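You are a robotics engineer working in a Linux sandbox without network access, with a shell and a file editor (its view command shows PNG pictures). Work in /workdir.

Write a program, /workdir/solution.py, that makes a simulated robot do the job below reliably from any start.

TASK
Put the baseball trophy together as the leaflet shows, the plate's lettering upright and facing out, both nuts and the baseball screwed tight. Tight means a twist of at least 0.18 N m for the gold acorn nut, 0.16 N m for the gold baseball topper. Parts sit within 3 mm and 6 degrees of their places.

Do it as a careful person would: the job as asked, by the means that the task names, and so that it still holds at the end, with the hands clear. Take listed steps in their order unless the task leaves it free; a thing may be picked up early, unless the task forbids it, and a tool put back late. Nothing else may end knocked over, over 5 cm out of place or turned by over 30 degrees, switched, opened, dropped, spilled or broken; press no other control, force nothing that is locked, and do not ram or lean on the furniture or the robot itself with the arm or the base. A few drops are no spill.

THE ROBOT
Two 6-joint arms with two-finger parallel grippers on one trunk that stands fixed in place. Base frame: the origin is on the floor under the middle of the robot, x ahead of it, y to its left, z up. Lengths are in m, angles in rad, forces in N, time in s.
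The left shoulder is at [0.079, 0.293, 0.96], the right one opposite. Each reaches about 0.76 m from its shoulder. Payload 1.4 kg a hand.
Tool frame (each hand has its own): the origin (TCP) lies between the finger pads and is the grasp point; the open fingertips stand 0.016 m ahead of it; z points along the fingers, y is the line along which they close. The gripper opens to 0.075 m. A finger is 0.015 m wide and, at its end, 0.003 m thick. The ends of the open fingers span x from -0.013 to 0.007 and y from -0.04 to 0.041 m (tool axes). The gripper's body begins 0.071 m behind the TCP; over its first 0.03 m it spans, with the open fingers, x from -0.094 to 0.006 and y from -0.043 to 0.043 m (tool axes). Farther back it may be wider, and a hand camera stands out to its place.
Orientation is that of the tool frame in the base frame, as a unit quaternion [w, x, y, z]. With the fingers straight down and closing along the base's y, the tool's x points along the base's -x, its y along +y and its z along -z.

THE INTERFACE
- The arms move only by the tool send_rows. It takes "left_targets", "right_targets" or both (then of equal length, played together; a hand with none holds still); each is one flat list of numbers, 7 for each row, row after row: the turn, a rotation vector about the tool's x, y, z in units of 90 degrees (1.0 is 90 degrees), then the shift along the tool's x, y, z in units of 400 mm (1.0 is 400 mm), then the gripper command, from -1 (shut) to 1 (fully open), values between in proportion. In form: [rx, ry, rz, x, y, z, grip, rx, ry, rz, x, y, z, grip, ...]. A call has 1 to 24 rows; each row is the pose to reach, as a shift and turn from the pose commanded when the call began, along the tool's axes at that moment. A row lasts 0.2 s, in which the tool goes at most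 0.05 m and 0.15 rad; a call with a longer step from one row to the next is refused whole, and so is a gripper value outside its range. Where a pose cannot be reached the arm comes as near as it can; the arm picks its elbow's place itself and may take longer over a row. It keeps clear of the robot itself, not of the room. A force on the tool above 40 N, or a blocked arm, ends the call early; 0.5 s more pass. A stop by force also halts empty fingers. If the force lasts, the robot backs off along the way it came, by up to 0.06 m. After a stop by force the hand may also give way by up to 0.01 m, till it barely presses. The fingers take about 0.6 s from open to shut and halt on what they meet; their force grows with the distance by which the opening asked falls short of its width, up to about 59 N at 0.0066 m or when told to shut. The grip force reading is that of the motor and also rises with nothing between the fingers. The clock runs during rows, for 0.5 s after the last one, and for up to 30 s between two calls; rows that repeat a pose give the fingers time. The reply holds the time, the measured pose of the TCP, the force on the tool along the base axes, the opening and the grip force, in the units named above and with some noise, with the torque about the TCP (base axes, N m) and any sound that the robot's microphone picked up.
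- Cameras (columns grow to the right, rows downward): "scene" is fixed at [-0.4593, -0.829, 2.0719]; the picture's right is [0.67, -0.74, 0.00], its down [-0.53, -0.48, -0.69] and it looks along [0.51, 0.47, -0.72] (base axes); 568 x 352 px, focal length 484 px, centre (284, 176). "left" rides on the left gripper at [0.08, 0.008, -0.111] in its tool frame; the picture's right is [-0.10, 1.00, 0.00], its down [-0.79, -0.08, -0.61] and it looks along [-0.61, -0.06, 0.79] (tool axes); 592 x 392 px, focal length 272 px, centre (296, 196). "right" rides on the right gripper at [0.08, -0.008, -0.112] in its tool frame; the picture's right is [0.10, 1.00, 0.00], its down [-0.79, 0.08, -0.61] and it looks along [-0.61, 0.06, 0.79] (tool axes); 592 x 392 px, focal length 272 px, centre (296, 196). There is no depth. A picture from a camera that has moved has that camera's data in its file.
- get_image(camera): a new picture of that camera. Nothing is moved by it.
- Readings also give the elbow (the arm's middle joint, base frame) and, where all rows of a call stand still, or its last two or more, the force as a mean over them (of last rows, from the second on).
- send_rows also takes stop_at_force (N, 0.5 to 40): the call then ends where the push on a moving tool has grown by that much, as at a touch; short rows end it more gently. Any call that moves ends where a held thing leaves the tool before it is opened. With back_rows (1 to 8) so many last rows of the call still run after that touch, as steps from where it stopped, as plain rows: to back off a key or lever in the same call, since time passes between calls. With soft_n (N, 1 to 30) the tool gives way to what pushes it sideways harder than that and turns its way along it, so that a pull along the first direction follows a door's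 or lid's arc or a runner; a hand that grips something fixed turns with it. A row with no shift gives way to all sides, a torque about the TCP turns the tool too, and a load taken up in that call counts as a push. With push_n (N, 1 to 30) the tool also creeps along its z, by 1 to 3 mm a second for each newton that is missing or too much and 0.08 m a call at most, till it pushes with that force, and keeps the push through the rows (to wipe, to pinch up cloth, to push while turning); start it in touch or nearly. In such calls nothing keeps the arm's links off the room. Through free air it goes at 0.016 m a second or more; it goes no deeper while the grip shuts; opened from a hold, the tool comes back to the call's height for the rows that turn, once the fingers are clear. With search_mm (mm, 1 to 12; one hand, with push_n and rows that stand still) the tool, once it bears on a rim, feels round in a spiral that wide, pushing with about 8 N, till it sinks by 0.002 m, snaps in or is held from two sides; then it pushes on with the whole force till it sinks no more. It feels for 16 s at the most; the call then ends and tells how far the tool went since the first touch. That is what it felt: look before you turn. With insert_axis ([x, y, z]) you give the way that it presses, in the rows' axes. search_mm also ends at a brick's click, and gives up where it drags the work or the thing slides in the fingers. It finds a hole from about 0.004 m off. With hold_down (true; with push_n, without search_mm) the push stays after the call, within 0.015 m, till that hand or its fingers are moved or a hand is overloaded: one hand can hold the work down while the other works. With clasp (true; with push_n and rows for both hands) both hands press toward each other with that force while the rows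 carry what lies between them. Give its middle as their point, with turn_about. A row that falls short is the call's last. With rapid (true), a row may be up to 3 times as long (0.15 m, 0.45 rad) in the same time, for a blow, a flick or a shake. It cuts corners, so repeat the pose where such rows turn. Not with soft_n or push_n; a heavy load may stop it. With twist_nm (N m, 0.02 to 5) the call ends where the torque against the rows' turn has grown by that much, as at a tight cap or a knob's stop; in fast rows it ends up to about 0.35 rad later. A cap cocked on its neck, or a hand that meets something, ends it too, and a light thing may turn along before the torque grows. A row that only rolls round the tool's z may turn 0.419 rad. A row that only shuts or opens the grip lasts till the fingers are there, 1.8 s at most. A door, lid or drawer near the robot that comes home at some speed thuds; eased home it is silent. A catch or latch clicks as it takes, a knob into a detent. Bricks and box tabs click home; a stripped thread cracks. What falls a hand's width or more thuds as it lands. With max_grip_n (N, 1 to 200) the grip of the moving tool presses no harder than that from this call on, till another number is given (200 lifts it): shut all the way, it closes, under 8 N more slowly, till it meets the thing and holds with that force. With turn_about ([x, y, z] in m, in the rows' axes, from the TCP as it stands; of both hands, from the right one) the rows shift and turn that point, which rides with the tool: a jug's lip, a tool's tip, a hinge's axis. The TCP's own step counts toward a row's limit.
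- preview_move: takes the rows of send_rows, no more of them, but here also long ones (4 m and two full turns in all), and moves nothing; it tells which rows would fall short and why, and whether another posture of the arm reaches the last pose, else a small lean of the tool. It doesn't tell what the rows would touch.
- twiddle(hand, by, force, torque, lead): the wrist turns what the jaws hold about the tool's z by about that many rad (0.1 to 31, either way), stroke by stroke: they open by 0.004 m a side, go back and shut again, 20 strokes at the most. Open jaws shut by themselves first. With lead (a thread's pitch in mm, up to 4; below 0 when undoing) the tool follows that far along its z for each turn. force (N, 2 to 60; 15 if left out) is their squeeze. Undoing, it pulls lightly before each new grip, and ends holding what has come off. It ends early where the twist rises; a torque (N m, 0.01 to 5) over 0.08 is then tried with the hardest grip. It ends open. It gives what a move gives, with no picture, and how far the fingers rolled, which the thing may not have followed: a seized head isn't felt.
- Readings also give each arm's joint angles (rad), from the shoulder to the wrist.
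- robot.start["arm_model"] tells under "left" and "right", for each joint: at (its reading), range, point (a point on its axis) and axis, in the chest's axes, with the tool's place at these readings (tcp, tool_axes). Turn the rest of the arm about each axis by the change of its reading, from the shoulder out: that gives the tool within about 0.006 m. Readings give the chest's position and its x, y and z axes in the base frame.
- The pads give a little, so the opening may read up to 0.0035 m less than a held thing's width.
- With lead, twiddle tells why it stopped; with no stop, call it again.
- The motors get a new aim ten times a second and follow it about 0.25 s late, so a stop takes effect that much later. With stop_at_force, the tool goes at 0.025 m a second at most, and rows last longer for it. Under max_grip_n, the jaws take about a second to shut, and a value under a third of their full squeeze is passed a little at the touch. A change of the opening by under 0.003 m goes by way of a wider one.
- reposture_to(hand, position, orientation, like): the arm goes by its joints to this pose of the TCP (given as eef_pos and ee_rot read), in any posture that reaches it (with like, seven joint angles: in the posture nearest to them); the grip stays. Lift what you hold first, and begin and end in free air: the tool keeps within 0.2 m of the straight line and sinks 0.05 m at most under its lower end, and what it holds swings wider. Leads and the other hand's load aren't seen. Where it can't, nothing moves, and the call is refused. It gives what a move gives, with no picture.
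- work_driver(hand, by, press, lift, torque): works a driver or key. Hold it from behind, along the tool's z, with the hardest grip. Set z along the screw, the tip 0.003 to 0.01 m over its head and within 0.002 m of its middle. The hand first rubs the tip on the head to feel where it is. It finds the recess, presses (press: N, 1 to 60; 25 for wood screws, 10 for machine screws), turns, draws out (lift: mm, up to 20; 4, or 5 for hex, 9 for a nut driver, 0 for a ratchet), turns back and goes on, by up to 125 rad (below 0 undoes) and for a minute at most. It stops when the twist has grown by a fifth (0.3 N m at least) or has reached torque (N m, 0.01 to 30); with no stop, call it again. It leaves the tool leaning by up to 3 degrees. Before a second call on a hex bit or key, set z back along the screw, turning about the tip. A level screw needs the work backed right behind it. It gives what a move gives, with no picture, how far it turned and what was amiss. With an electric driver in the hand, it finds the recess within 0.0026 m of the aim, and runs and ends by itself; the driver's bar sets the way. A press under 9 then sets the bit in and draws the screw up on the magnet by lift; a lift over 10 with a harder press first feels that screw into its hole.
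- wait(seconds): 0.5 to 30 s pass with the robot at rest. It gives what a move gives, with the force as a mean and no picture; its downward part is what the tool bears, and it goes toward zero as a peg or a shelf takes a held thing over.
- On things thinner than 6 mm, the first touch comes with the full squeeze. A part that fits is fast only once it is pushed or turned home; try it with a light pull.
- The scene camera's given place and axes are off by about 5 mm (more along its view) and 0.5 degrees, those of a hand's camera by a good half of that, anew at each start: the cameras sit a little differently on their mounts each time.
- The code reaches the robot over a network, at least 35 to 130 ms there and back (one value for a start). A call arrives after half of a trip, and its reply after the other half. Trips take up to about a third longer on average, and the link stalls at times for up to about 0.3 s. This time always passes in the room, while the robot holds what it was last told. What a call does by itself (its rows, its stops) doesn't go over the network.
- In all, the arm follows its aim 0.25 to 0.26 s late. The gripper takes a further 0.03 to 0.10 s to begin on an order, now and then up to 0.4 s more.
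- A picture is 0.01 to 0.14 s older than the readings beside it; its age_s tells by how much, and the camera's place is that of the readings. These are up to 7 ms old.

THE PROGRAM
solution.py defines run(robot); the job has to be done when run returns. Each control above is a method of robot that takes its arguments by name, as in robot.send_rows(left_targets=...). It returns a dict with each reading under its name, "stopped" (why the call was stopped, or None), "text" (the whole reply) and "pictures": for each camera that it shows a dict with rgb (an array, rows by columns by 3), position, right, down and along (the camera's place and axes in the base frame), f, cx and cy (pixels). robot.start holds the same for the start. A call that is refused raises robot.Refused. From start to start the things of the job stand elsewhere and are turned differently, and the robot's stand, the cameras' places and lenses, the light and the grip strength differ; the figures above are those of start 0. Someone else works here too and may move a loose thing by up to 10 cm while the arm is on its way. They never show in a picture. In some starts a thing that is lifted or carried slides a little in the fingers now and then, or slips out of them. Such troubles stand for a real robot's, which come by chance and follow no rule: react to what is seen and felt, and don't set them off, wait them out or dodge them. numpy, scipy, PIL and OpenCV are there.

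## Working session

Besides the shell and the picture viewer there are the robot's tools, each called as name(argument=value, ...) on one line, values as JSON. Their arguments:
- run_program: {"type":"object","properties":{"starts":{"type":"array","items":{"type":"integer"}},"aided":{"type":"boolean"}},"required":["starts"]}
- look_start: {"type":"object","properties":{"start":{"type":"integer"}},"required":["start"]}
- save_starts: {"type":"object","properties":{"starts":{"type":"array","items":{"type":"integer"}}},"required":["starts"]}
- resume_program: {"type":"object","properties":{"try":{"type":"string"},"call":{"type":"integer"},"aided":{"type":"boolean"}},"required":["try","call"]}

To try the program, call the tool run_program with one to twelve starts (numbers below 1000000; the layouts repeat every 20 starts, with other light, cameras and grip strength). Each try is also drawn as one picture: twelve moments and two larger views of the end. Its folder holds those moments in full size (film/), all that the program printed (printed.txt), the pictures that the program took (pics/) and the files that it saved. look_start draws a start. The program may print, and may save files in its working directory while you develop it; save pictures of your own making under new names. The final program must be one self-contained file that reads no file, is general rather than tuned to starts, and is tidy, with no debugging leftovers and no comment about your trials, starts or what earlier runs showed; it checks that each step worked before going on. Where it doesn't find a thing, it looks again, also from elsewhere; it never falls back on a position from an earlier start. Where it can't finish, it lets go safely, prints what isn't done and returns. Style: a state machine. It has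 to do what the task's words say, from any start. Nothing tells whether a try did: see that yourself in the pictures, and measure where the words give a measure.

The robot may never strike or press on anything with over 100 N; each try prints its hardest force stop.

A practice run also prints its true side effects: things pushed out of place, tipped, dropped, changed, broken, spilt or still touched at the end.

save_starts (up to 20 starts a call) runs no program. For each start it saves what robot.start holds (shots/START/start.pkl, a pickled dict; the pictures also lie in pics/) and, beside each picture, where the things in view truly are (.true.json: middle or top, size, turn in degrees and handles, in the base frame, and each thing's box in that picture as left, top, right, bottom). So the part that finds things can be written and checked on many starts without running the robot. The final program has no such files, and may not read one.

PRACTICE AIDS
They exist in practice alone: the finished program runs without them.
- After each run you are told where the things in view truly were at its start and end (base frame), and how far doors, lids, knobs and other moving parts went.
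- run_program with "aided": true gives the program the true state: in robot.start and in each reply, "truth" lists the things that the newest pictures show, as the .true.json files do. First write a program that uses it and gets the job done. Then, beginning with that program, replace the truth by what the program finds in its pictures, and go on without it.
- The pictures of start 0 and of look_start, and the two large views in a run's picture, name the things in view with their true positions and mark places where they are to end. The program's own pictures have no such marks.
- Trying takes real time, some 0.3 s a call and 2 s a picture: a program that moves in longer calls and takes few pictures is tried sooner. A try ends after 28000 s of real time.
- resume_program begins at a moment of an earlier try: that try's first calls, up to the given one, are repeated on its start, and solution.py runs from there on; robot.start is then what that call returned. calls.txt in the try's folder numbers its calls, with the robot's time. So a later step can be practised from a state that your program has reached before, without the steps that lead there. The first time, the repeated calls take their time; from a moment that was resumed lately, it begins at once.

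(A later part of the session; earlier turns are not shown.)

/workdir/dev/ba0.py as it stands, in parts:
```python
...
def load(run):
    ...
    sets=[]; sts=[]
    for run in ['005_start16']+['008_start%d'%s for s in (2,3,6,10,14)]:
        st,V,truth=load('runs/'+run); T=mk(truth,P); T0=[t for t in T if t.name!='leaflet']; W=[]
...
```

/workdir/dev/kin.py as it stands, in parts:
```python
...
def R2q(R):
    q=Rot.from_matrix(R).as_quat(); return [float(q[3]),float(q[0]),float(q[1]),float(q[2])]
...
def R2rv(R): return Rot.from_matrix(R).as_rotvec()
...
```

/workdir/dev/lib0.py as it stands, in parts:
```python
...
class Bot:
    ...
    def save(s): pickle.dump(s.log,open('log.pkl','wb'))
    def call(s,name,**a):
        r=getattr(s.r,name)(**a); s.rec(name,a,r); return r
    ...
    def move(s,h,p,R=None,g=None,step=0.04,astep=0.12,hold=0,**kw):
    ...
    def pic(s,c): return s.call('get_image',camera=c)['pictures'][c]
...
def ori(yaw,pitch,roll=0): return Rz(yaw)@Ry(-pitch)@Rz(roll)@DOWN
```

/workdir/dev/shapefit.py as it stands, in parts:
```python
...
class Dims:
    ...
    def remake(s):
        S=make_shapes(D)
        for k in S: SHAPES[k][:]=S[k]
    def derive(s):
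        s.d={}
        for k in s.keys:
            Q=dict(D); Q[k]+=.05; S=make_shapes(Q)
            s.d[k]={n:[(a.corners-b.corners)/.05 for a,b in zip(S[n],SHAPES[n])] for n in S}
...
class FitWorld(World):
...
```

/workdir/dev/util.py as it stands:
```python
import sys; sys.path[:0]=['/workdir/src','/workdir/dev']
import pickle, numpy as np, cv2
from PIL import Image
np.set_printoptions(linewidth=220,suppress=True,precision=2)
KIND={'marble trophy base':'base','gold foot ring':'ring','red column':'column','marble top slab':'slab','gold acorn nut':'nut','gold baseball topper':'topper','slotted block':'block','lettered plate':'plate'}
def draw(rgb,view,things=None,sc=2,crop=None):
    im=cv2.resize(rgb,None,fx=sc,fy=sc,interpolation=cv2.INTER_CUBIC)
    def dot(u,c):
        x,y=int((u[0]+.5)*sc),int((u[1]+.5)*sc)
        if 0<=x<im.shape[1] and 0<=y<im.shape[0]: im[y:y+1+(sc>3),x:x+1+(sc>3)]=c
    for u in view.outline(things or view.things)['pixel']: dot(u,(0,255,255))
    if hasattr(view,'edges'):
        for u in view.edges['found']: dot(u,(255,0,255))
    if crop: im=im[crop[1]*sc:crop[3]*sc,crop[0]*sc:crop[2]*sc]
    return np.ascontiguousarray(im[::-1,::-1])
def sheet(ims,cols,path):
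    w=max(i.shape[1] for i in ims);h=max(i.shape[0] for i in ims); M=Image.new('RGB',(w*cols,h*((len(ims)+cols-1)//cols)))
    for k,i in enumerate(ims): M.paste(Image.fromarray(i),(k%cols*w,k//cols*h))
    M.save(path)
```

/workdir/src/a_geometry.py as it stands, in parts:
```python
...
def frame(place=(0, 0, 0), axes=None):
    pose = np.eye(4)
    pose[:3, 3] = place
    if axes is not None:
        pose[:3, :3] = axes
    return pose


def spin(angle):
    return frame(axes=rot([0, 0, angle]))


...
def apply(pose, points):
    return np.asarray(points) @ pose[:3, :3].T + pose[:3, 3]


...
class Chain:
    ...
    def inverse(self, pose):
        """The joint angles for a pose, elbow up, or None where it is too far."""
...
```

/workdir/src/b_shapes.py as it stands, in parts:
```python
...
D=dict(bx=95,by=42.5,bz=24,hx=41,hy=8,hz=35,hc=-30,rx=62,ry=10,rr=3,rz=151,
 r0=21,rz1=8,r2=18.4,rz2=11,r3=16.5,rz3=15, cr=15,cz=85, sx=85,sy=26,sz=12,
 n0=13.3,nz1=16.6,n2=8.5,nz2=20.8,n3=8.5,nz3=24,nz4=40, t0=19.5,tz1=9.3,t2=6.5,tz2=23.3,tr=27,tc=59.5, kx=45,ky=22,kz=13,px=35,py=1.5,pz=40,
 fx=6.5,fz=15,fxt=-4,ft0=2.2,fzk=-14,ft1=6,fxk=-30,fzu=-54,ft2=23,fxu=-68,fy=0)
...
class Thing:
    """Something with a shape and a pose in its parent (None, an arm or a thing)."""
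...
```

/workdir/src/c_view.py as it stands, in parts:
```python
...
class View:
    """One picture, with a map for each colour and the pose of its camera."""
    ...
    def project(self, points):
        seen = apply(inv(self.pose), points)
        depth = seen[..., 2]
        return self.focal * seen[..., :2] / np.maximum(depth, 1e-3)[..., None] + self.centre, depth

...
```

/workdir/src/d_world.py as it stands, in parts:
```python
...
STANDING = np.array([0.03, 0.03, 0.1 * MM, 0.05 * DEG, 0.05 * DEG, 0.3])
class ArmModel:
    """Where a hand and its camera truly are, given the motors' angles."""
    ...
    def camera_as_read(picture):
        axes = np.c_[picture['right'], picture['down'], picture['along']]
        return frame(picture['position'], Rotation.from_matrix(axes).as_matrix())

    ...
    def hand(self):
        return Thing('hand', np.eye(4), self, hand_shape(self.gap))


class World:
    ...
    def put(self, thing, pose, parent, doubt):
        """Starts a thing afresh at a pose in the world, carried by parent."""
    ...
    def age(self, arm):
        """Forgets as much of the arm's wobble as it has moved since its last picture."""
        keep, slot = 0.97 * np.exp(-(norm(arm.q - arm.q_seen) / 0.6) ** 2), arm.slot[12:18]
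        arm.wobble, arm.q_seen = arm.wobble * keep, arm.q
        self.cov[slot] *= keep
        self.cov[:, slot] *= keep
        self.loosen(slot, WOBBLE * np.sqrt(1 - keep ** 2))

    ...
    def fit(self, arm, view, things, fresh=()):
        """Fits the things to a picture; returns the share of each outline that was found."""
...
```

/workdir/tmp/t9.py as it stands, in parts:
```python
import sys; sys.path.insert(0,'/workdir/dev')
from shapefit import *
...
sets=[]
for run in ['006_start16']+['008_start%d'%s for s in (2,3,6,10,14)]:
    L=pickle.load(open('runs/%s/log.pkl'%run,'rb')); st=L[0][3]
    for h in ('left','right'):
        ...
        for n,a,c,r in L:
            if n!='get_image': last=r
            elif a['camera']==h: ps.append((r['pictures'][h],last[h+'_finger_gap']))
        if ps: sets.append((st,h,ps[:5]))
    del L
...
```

View /workdir/tmp/a.png

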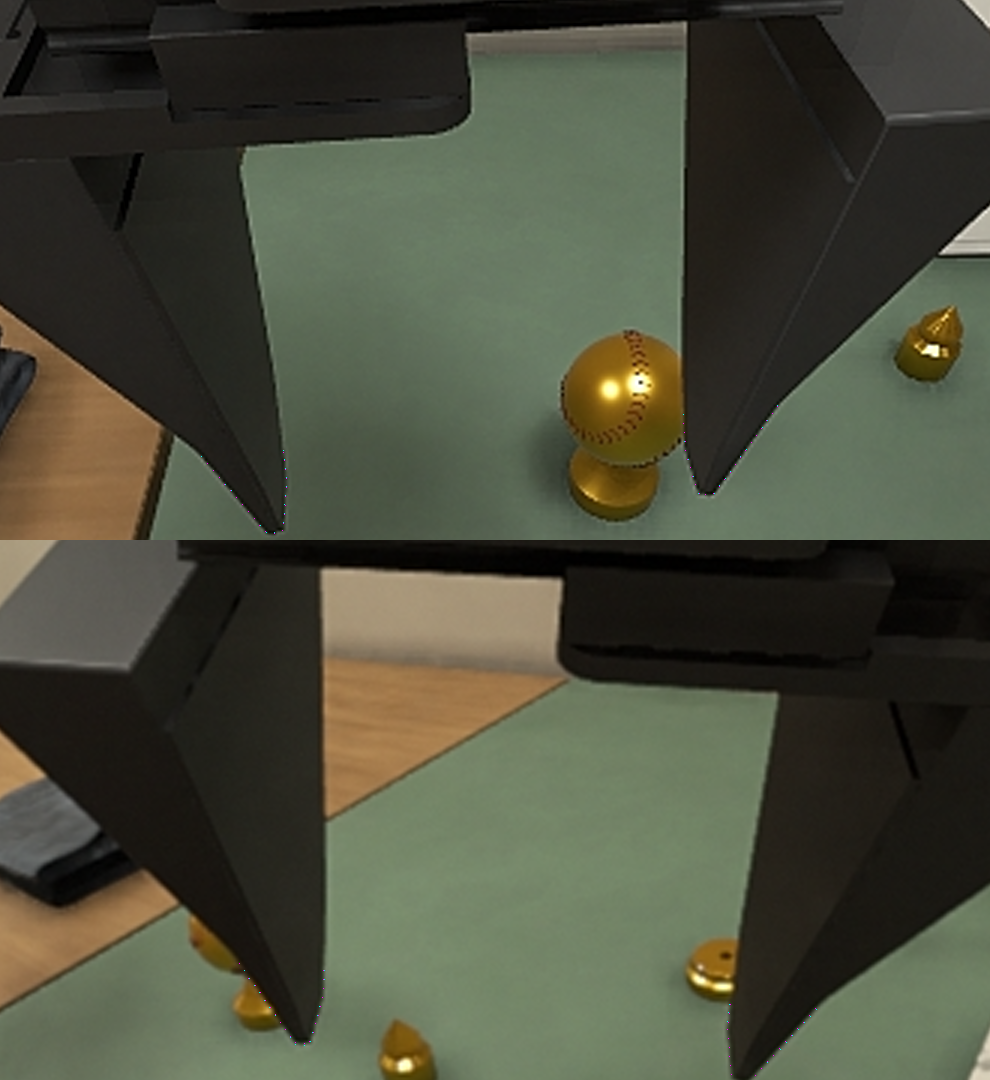

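```bash
cd /workdir && sed -i "s/if ps: sets.append((st,h,ps\[:5\]))/ps=[p for p in ps if p[1]>.01]\n        if ps: sets.append((st,h,ps[:4]))/" tmp/t9.py && python3 tmp/t9.py | tail -1 | sed 's/np.float64//g'
cat > tmp/t10.py <<'E'
import sys; sys.path.insert(0,'/workdir/dev')
from shapefit import *
keys=[k for k in D if k[0]!='f' and k not in ('px','py','pz','n3','nz3','rr')]; dims=Dims(keys); dims.derive()
sig=np.array([.1 if k in('bx','by','r0','cr','cz','sx','sy','tr','kx','ky') else 2 for k in keys])
for rep in range(2):
  cov=np.diag(sig**2)
  for run in ['005_start16']+['008_start%d'%s for s in (2,3,6,10,14)]:
    L=pickle.load(open('runs/%s/log.pkl'%run,'rb')); st=L[0][3]
    arms={h:ArmModel(st,h) for h in ('left','right')}; W=FitWorld(list(arms.values()),dims,cov); truth={}; res=[]
    for n,a,c,r in L:
        for t in r.get('truth',[]): truth.setdefault((t['name'],tuple(t['centre'])),t)
    for t in truth.values():
        if t['name'] in KIND and 'plate' not in t['name']:
            x=Thing(KIND[t['name']],None); W.put(x,frame([*t['centre'][:2],TOP])@spin(t['yaw']*DEG),None,STANDING*[.02,.02,1,1,1,.03])
    for i,(n,a,c,r) in enumerate(L):
        if n!='get_image': last=r; continue
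        h=a['camera']
        if h=='scene': continue
        arm=arms[h]; pic=r['pictures'][h]
        arm.q=arm.chain.inverse(arm.camera_as_read(pic)@inv(arm.given_mount)); arm.gap=last[h+'_finger_gap']
        arm.sense=np.tanh((arm.chain.inverse(frame(*c[h]))-arm.q)/.003)
        W.age(arm); v=View(pic); s=W.fit(arm,v,W.things+[arm.hand()])
        if s: res.append(np.c_[v.edges['miss'],v.edges['colour']])
    cov=W.cov[:len(keys),:len(keys)]; dims.remake(); A=np.vstack(res)
    print(run,len(res),{int(c):float(round(np.median(abs(A[A[:,1]==c,0])),2)) for c in np.unique(A[:,1])},arms['right'].blur,arms['left'].blur); del L
  print({k:float(round(D[k],2)) for k in keys},np.sqrt(np.diag(cov)))
E
python3 tmp/t10.py
```

```text
 [0.86 0.98 1.  ]] [-0.32  0.17  0.73 -0.02  1.  ]
005_start16 23 {1: 0.16, 2: 0.1, 3: 0.28, 4: 0.13, 5: 0.17, 6: 0.15} [ 0.   -0.2  -0.65 -0.03 -0.12  0.29 -0.04  0.  ] [ 0.    0.06 -0.03 -0.31 -0.01  0.41  0.    0.  ]
008_start2 56 {1: 0.13, 2: 0.08, 3: 0.21, 4: 0.1, 5: 0.15, 6: 0.1} [ 0.   -0.24 -0.47 -0.19 -0.21  0.17  0.3   0.  ] [ 0.   -0.17 -0.45 -0.25 -0.25  0.12  0.43  0.  ]
008_start3 56 {1: 0.15, 2: 0.09, 3: 0.25, 4: 0.1, 5: 0.16, 6: 0.13} [ 0.   -0.33 -0.5  -0.19 -0.2   0.02  0.33  0.  ] [ 0.   -0.23 -0.37 -0.18 -0.29  0.    0.63  0.  ]
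008_start6 53 {1: 0.14, 2: 0.11, 3: 0.26, 4: 0.09, 5: 0.23, 6: 0.13} [ 0.   -0.2  -0.36 -0.12 -0.06  0.33  0.05  0.  ] [ 0.   -0.07 -0.16 -0.28 -0.02  0.3   0.22  0.  ]
008_start10 53 {1: 0.14, 2: 0.1, 3: 0.33, 4: 0.08, 5: 0.22, 6: 0.11} [ 0.   -0.06 -0.18 -0.24 -0.02  0.06  0.33  0.  ] [ 0.   -0.43 -0.55 -0.15  0.    0.16  0.32  0.  ]
008_start14 56 {1: 0.15, 2: 0.08, 3: 0.18, 4: 0.07, 5: 0.19, 6: 0.11} [ 0.   -0.18 -0.3  -0.38 -0.12  0.23  0.13  0.  ] [ 0.   -0.37 -0.5  -0.17 -0.41 -0.17  0.71  0.  ]
{'bx': 95.19, 'by': 42.13, 'bz': 23.47, 'hx': 40.69, 'hy': 7.73, 'hz': 33.71, 'hc': -30.41, 'rx': 62.04, 'ry': 9.35, 'rz': 149.81, 'r0': 20.9, 'rz1': 7.86, 'r2': 21.11, 'rz2': 7.17, 'r3': 16.51, 'rz3': 15.39, 'cr': 14.72, 'cz': 84.75, 'sx': 85.16, 'sy': 25.91, 'sz': 12.03, 'n0': 13.17, 'nz1': 16.32, 'n2': 10.42, 'nz2': 24.74, 'nz4': 41.15, 't0': 19.63, 'tz1': 9.58, 't2': 7.4, 'tz2': 24.03, 'tr': 26.86, 'tc': 59.58, 'kx': 45.12, 'ky': 22.07, 'kz': 12.69} [0.05 0.05 0.08 0.06 0.06 0.1  0.04 0.03 0.06 0.16 0.04 0.21 0.05 0.11 0.09 0.11 0.04 0.06 0.07 0.06 0.14 0.03 0.17 0.07 0.16 0.14 0.04 0.15 1.3  1.53 0.03 0.07 0.05 0.04 0.1 ]
005_start16 23 {1: 0.15, 2: 0.1, 3: 0.27, 4: 0.13, 5: 0.17, 6: 0.16} [ 0.   -0.28 -0.49  0.01 -0.33  0.28 -0.05  0.  ] [ 0.    0.03  0.07 -0.27 -0.06  0.35 -0.    0.  ]
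008_start2 56 {1: 0.13, 2: 0.08, 3: 0.22, 4: 0.11, 5: 0.15, 6: 0.11} [ 0.   -0.26 -0.39 -0.17 -0.28  0.14  0.3   0.  ] [ 0.   -0.2  -0.38 -0.22 -0.31  0.1   0.43  0.  ]
008_start3 56 {1: 0.14, 2: 0.09, 3: 0.24, 4: 0.1, 5: 0.17, 6: 0.13} [ 0.   -0.33 -0.41 -0.17 -0.26  0.01  0.33  0.  ] [ 0.   -0.23 -0.28 -0.16 -0.33 -0.02  0.62  0.  ]
008_start6 53 {1: 0.14, 2: 0.11, 3: 0.26, 4: 0.09, 5: 0.23, 6: 0.13} [ 0.   -0.19 -0.28 -0.08 -0.12  0.31  0.05  0.  ] [ 0.   -0.07 -0.1  -0.25 -0.07  0.27  0.22  0.  ]
008_start10 53 {1: 0.14, 2: 0.1, 3: 0.34, 4: 0.08, 5: 0.22, 6: 0.11} [ 0.   -0.06 -0.13 -0.22 -0.06  0.09  0.33  0.  ] [ 0.   -0.44 -0.5  -0.14  0.    0.12  0.32  0.  ]
008_start14 56 {1: 0.14, 2: 0.08, 3: 0.17, 4: 0.08, 5: 0.2, 6: 0.12} [ 0.   -0.17 -0.27 -0.35 -0.16  0.21  0.13  0.  ] [ 0.   -0.37 -0.46 -0.15 -0.44 -0.18  0.71  0.  ]
{'bx': 95.21, 'by': 42.06, 'bz': 23.46, 'hx': 40.73, 'hy': 7.77, 'hz': 33.72, 'hc': -30.38, 'rx': 62.04, 'ry': 9.35, 'rz': 149.94, 'r0': 20.9, 'rz1': 7.86, 'r2': 21.13, 'rz2': 7.14, 'r3': 16.5, 'rz3': 15.42, 'cr': 14.67, 'cz': 84.64, 'sx': 85.23, 'sy': 25.87, 'sz': 12.02, 'n0': 13.18, 'nz1': 15.68, 'n2': 9.85, 'nz2': 26.11, 'nz4': 40.22, 't0': 19.63, 'tz1': 9.61, 't2': 7.39, 'tz2': 24.0, 'tr': 26.83, 'tc': 59.55, 'kx': 45.19, 'ky': 22.11, 'kz': 12.59} [0.05 0.05 0.08 0.06 0.06 0.09 0.04 0.03 0.06 0.15 0.04 2.   0.04 0.1  0.09 0.11 0.04 0.06 0.07 0.06 0.14 0.03 0.2  0.06 0.12 0.12 0.04 0.15 1.3  1.53 0.03 0.07 0.05 0.04 0.1 ]
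```

```bash
cd /workdir && python3 tmp/t9.py | tail -2 | sed 's/np.float64//g'
```

```text
{'fx': (6.06), 'fz': (14.44), 'fxt': (-4.66), 'ft0': (2.7), 'fzk': (-10.24), 'ft1': (7.12), 'fxk': (-28.11), 'ft2': (18.42), 'fxu': (-68.0), 'fy': (0.08)} [0.39 0.41 0.45 0.05 0.42 0.05 1.45 1.14 8.   0.05] 52 [ 0.06  0.48 -0.07 -0.    0.5 ] [2.55 2.34 2.07 0.07 0.5 ] [[0.05 0.06 0.12]
 [0.86 0.98 1.  ]] [-0.32  0.17  0.73 -0.02  1.  ]
```

```bash
cd /workdir && cat > solution.py <<'E'
import sys; sys.path.insert(0,'/workdir/dev')
from lib0 import *
def run(robot):
    b=Bot(robot)
    try:
        b.move('left',[0.3,0.35,0.98],ori(0,0.1)); b.move('right',[0.3,-0.35,0.98],ori(0,0.1))
        # preview keep-out
        p0,R0=b.cmd['right']
        for az in (-0.8,0,0.7):
          for th in (0,0.35,0.7):
            s=''
            for r in (0.2,0.24,0.28,0.32,0.36,0.40,0.44):
                p=np.array([.06+r*np.cos(az),-.3+r*np.sin(az),0.74]); R=ori(az,th)
                row=list(R2rv(R0.T@R)/(np.pi/2))+list(R0.T@(p-p0)/0.4)+[1.]
                t=robot.preview_move(right_targets=[float(x) for x in row])
                s+=' %.2f:%s'%(r,'body' if 'body' in t['text'] else 'short' if 'short' in t['text'] and 'no row' not in t['text'].lower() else 'ok')
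                if r in(.2,.44) and az==0 and th==.7: print({k:v for k,v in t.items()})
            print(az,th,s)
        b.move('left',[0.28,0.13,1.02],ori(-1.3,0.85))
        for yaw,g in ((0,1),(0,-1),(0.8,-1),(1.57,1),(1.57,-1),(2.3,-1),(-1.0,-1)):
            b.move('right',[0.33,-0.17,0.95],ori(yaw,0),g=g,hold=3); b.pic('left')
        b.pic('scene')
        r=b.call('reposture_to',hand='right',position=[0.33,-0.17,0.951],orientation=R2q(ori(-1.0,0))); print(r['text'])
    finally: b.save()
E
```

```text
(no output)
```

run_program(starts=[1], aided=true)

```text
start 1: the program ran to its end; ended at 32 s after 81 calls; force stops 0; side effects: none; picture: runs/009_start1/film.png
truly, at the start (base frame, m): lettered plate middle [0.565, 0.189, 0.744], turned -100.0 degrees; gold foot ring middle [0.639, 0.144, 0.728], turned 49.0 degrees; red column middle [0.767, 0.2, 0.762], turned 161.0 degrees; gold foot ring middle [0.459, -0.218, 0.728], turned 74.0 degrees; red column middle [0.564, -0.294, 0.762], turned -96.0 degrees; marble top slab middle [0.485, -0.413, 0.733], turned 175.0 degrees; gold acorn nut middle [0.513, 0.3, 0.74], turned 53.0 degrees; gold acorn nut middle [0.668, -0.272, 0.74], turned -39.0 degrees; gold baseball topper middle [0.455, 0.112, 0.763], turned -143.0 degrees; slotted block middle [0.565, 0.189, 0.726], turned -100.0 degrees; marble trophy base middle [0.61, -0.056, 0.796], turned -93.0 degrees
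truly, at the end (base frame, m): lettered plate middle [0.565, 0.189, 0.744], turned -100.0 degrees; gold foot ring middle [0.639, 0.144, 0.728], turned 49.0 degrees; red column middle [0.767, 0.2, 0.762], turned 161.0 degrees; gold foot ring middle [0.459, -0.218, 0.728], turned 74.0 degrees; red column middle [0.564, -0.294, 0.762], turned -96.0 degrees; marble top slab middle [0.485, -0.413, 0.733], turned 175.0 degrees; gold acorn nut middle [0.513, 0.3, 0.74], turned 53.0 degrees; gold acorn nut middle [0.668, -0.272, 0.74], turned -39.0 degrees; gold baseball topper middle [0.455, 0.112, 0.763], turned -143.0 degrees; marble trophy base middle [0.61, -0.056, 0.796], turned -93.0 degrees; slotted block middle [0.565, 0.189, 0.726], turned -100.0 degrees
, 'centre': [0.565, 0.189, 0.744], 'size': [0.07, 0.003, 0.04], 'yaw': -100.0, 'tilt': 0, 'foot_top_z': [0.724, 0.764]}, {'name': 'gold foot ring', 'centre': [0.639, 0.144, 0.728], 'size': [0.042, 0.042, 0.016], 'yaw': 49.0, 'tilt': 0, 'foot_top_z': [0.72, 0.736]}, {'name': 'red column', 'centre': [0.767, 0.2, 0.762], 'size': [0.03, 0.03, 0.085], 'yaw': 161.0, 'tilt': 0, 'foot_top_z': [0.72, 0.805]}, {'name': 'gold foot ring', 'centre': [0.459, -0.218, 0.728], 'size': [0.042, 0.042, 0.016], 'yaw': 74.0, 'tilt': 0, 'foot_top_z': [0.72, 0.736]}, {'name': 'red column', 'centre': [0.564, -0.294, 0.762], 'size': [0.03, 0.03, 0.085], 'yaw': -96.0, 'tilt': 0, 'foot_top_z': [0.72, 0.805]}, {'name': 'marble top slab', 'centre': [0.485, -0.413, 0.733], 'size': [0.17, 0.052, 0.026], 'yaw': 175.0, 'tilt': 0, 'foot_top_z': [0.72, 0.746]}, {'name': 'gold acorn nut', 'centre': [0.513, 0.3, 0.74], 'size': [0.027, 0.027, 0.04], 'yaw': 53.0, 'tilt': 0, 'foot_top_z': [0.72, 0.76]}, {'name': 'gold acorn nut', 'centre': [0.668, -0.272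, 0.74], 'size': [0.027, 0.027, 0.04], 'yaw': -39.0, 'tilt': 0, 'foot_top_z': [0.72, 0.76]}, {'name': 'gold baseball topper', 'centre': [0.455, 0.112, 0.763], 'size': [0.054, 0.054, 0.087], 'yaw': -143.0, 'tilt': 0, 'foot_top_z': [0.72, 0.807]}, {'name': 'slotted block', 'centre': [0.565, 0.189, 0.726], 'size': [0.09, 0.044, 0.013], 'yaw': -100.0, 'tilt': 0, 'foot_top_z': [0.72, 0.733]}], 'pictures': {}}
0 0.7  0.20:body 0.24:body 0.28:ok 0.32:ok 0.36:ok 0.40:ok 0.44:ok
0.7 0  0.20:body 0.24:ok 0.28:ok 0.32:ok 0.36:ok 0.40:ok 0.44:ok
0.7 0.35  0.20:body 0.24:body 0.28:ok 0.32:ok 0.36:ok 0.40:ok 0.44:ok
0.7 0.7  0.20:body 0.24:body 0.28:body 0.32:ok 0.36:ok 0.40:ok 0.44:ok
UNREACHABLE right [ 0.33 -0.17  0.95] [ 0.58  0.02  1.92  1.2   1.57 -2.08]
time_s: 32.2
left_eef_pos: [0.2803, 0.1317, 1.0208]
left_ee_rot: [0.324, 0.548, 0.731, -0.246]
left_force: [1.9, 0.0, 1.3]
left_moment: [0.05, 0.03, 0.07]
left_finger_gap: 0.0748
left_gripper_force: 0.1
left_joint angles: [0.379, -0.401, 0.0, 2.122, 0.824, 0.942, -0.707]
left_elbow: [-0.015, 0.3323, 1.2041]
right_eef_pos: [0.3276, -0.1693, 0.9503]
right_ee_rot: [0.003, 0.473, 0.881, 0.001]
right_force: [-3.6, -0.1, -1.5]
right_moment: [0.0, -0.02, 0.05]
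right_finger_gap: 0.0
right_gripper_force: 40.3
right_joint angles: [0.312, 0.134, 0.0, 1.799, 1.204, 1.573, 1.299]
right_elbow: [0.1128, -0.2828, 1.221]
chest position: [0.0, 0.0001, 0.9601]
chest axes: [[1.0, 0.0, 0.0], [0.0, 1.0, 0.0], [0.0, 0.0, 1.0]]
```

```bash
cd /workdir && grep -E '^-?0' runs/009_start1/printed.txt | cut -c1-200; grep -o "^{'stopped.\{600\}" runs/009_start1/printed.txt | head -1; ls runs/009_start1/pics; python3 - <<'E'
import sys; sys.path.insert(0,'/workdir/dev')
from util import *
L=pickle.load(open('runs/009_start1/log.pkl','rb'))
ims=[r['pictures']['left']['rgb'][::-1,::-1] for n,a,c,r in L if n=='get_image' and a['camera']=='left']
sheet([np.ascontiguousarray(i) for i in ims[:6]],2,'tmp/a.png')
E
```

```text
-0.8 0  0.20:body 0.24:body 0.28:ok 0.32:ok 0.36:ok 0.40:ok 0.44:ok
-0.8 0.35  0.20:body 0.24:body 0.28:body 0.32:ok 0.36:ok 0.40:ok 0.44:ok
-0.8 0.7  0.20:body 0.24:body 0.28:body 0.32:body 0.36:ok 0.40:ok 0.44:ok
0 0  0.20:body 0.24:ok 0.28:ok 0.32:ok 0.36:ok 0.40:ok 0.44:ok
0 0.35  0.20:body 0.24:body 0.28:ok 0.32:ok 0.36:ok 0.40:ok 0.44:ok
0 0.7  0.20:body 0.24:body 0.28:ok 0.32:ok 0.36:ok 0.40:ok 0.44:ok
0.7 0  0.20:body 0.24:ok 0.28:ok 0.32:ok 0.36:ok 0.40:ok 0.44:ok
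0.7 0.35  0.20:body 0.24:body 0.28:ok 0.32:ok 0.36:ok 0.40:ok 0.44:ok
0.7 0.7  0.20:body 0.24:body 0.28:body 0.32:ok 0.36:ok 0.40:ok 0.44:ok
{'stopped': None, 'text': "right hand would fall short: row 1 (row 1: the arm would meet the robot's body; short by 0.076 m and 0.192 rad; no clear posture reaches the last pose from here)", 'right hand would fall short': "row 1 (row 1: the arm would meet the robot's body; short by 0.076 m and 0.192 rad; no clear posture reaches the last pose from here)", 'truth': [{'name': 'lettered plate', 'centre': [0.565, 0.189, 0.744], 'size': [0.07, 0.003, 0.04], 'yaw': -100.0, 'tilt': 0, 'foot_top_z': [0.724, 0.764]}, {'name': 'gold foot ring', 'centre': [0.639, 0.144, 0.728], 'size': [0.042, 0.042, 0.016], 'yaw
000_left.json
000_left.png
000_right.json
000_right.png
000_scene.json
000_scene.png
071_left.json
071_left.png
073_left.json
073_left.png
075_left.json
075_left.png
078_left.json
078_left.png
080_left.json
080_left.png
082_left.json
082_left.png
083_left.json
083_left.png
085_scene.json
085_scene.png
```

View /workdir/tmp/a.png

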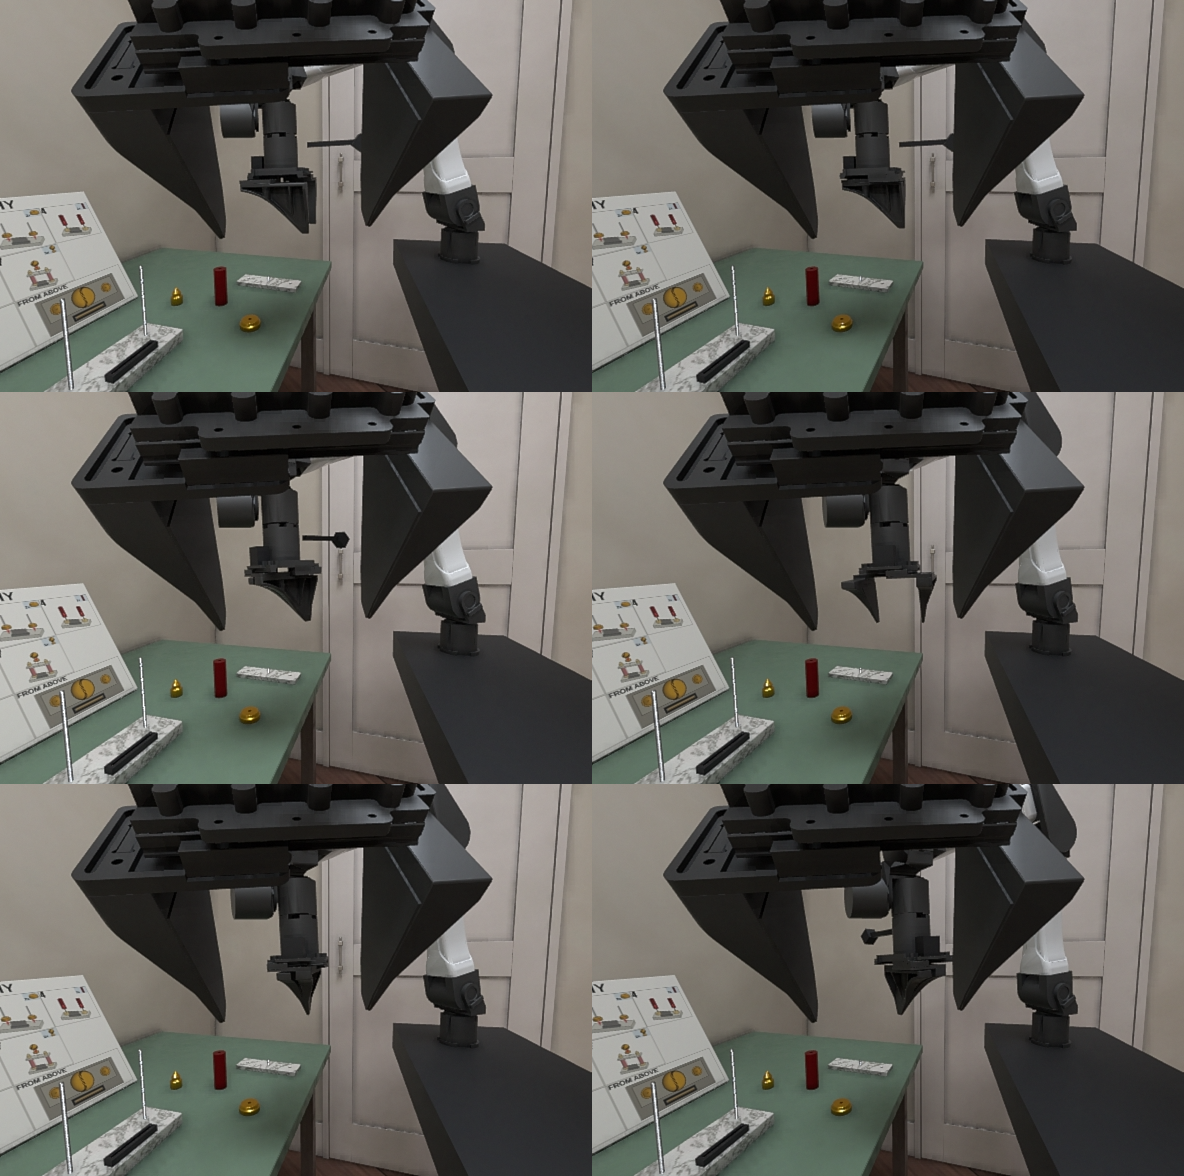

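```bash
cd /workdir && python3 - <<'E'
import sys; sys.path.insert(0,'/workdir/dev')
from util import *
from d_world import *
L=pickle.load(open('runs/009_start1/log.pkl','rb')); ims=[]; k=0
for n,a,c,r in L:
    if n!='get_image': last=r; continue
    if a['camera']!='left': continue
    pic=r['pictures']['left']; v=View(pic); v.pose=ArmModel.camera_as_read(pic); w=last['right_ee_rot']
    T=frame(last['right_eef_pos'],Rotation.from_quat(w[1:]+w[:1]).as_matrix())
    if k in(1,3,4,0):
        im=pic['rgb'].astype(float); im=(255*(im/255)**.6).astype(np.uint8)
        im=np.ascontiguousarray(im[::-1,::-1]); ims.append((k,im,v,T))
    k+=1
out=[]
off=None
for k,im,v,T in ims:
    P=lambda X:(np.array([591,391])-v.project(apply(T,np.array(X)*MM))[0])
    if k==1: off=np.array([310.5,228])-P([1,0,14.5])
for k,im,v,T in ims:
    P=lambda X:((np.array([591,391])-v.project(apply(T,np.array(X)*MM))[0])+off-[210,80]+.5)*3.4
    c=cv2.resize(im[80:240,210:386],None,fx=3.4,fy=3.4,interpolation=cv2.INTER_CUBIC)
    for z in range(0,-201,-20):
        for x in range(-100,101,20):
            u=P([x,0,z] if k<2 else [-44,x,z]); cv2.circle(c,tuple(int(t) for t in u),2,(255,0,0) if x==0 or z%100==0 else (255,255,0),-1)
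    out.append(c)
sheet(out,2,'tmp/a.png')
E
```

```text
(no output)
```

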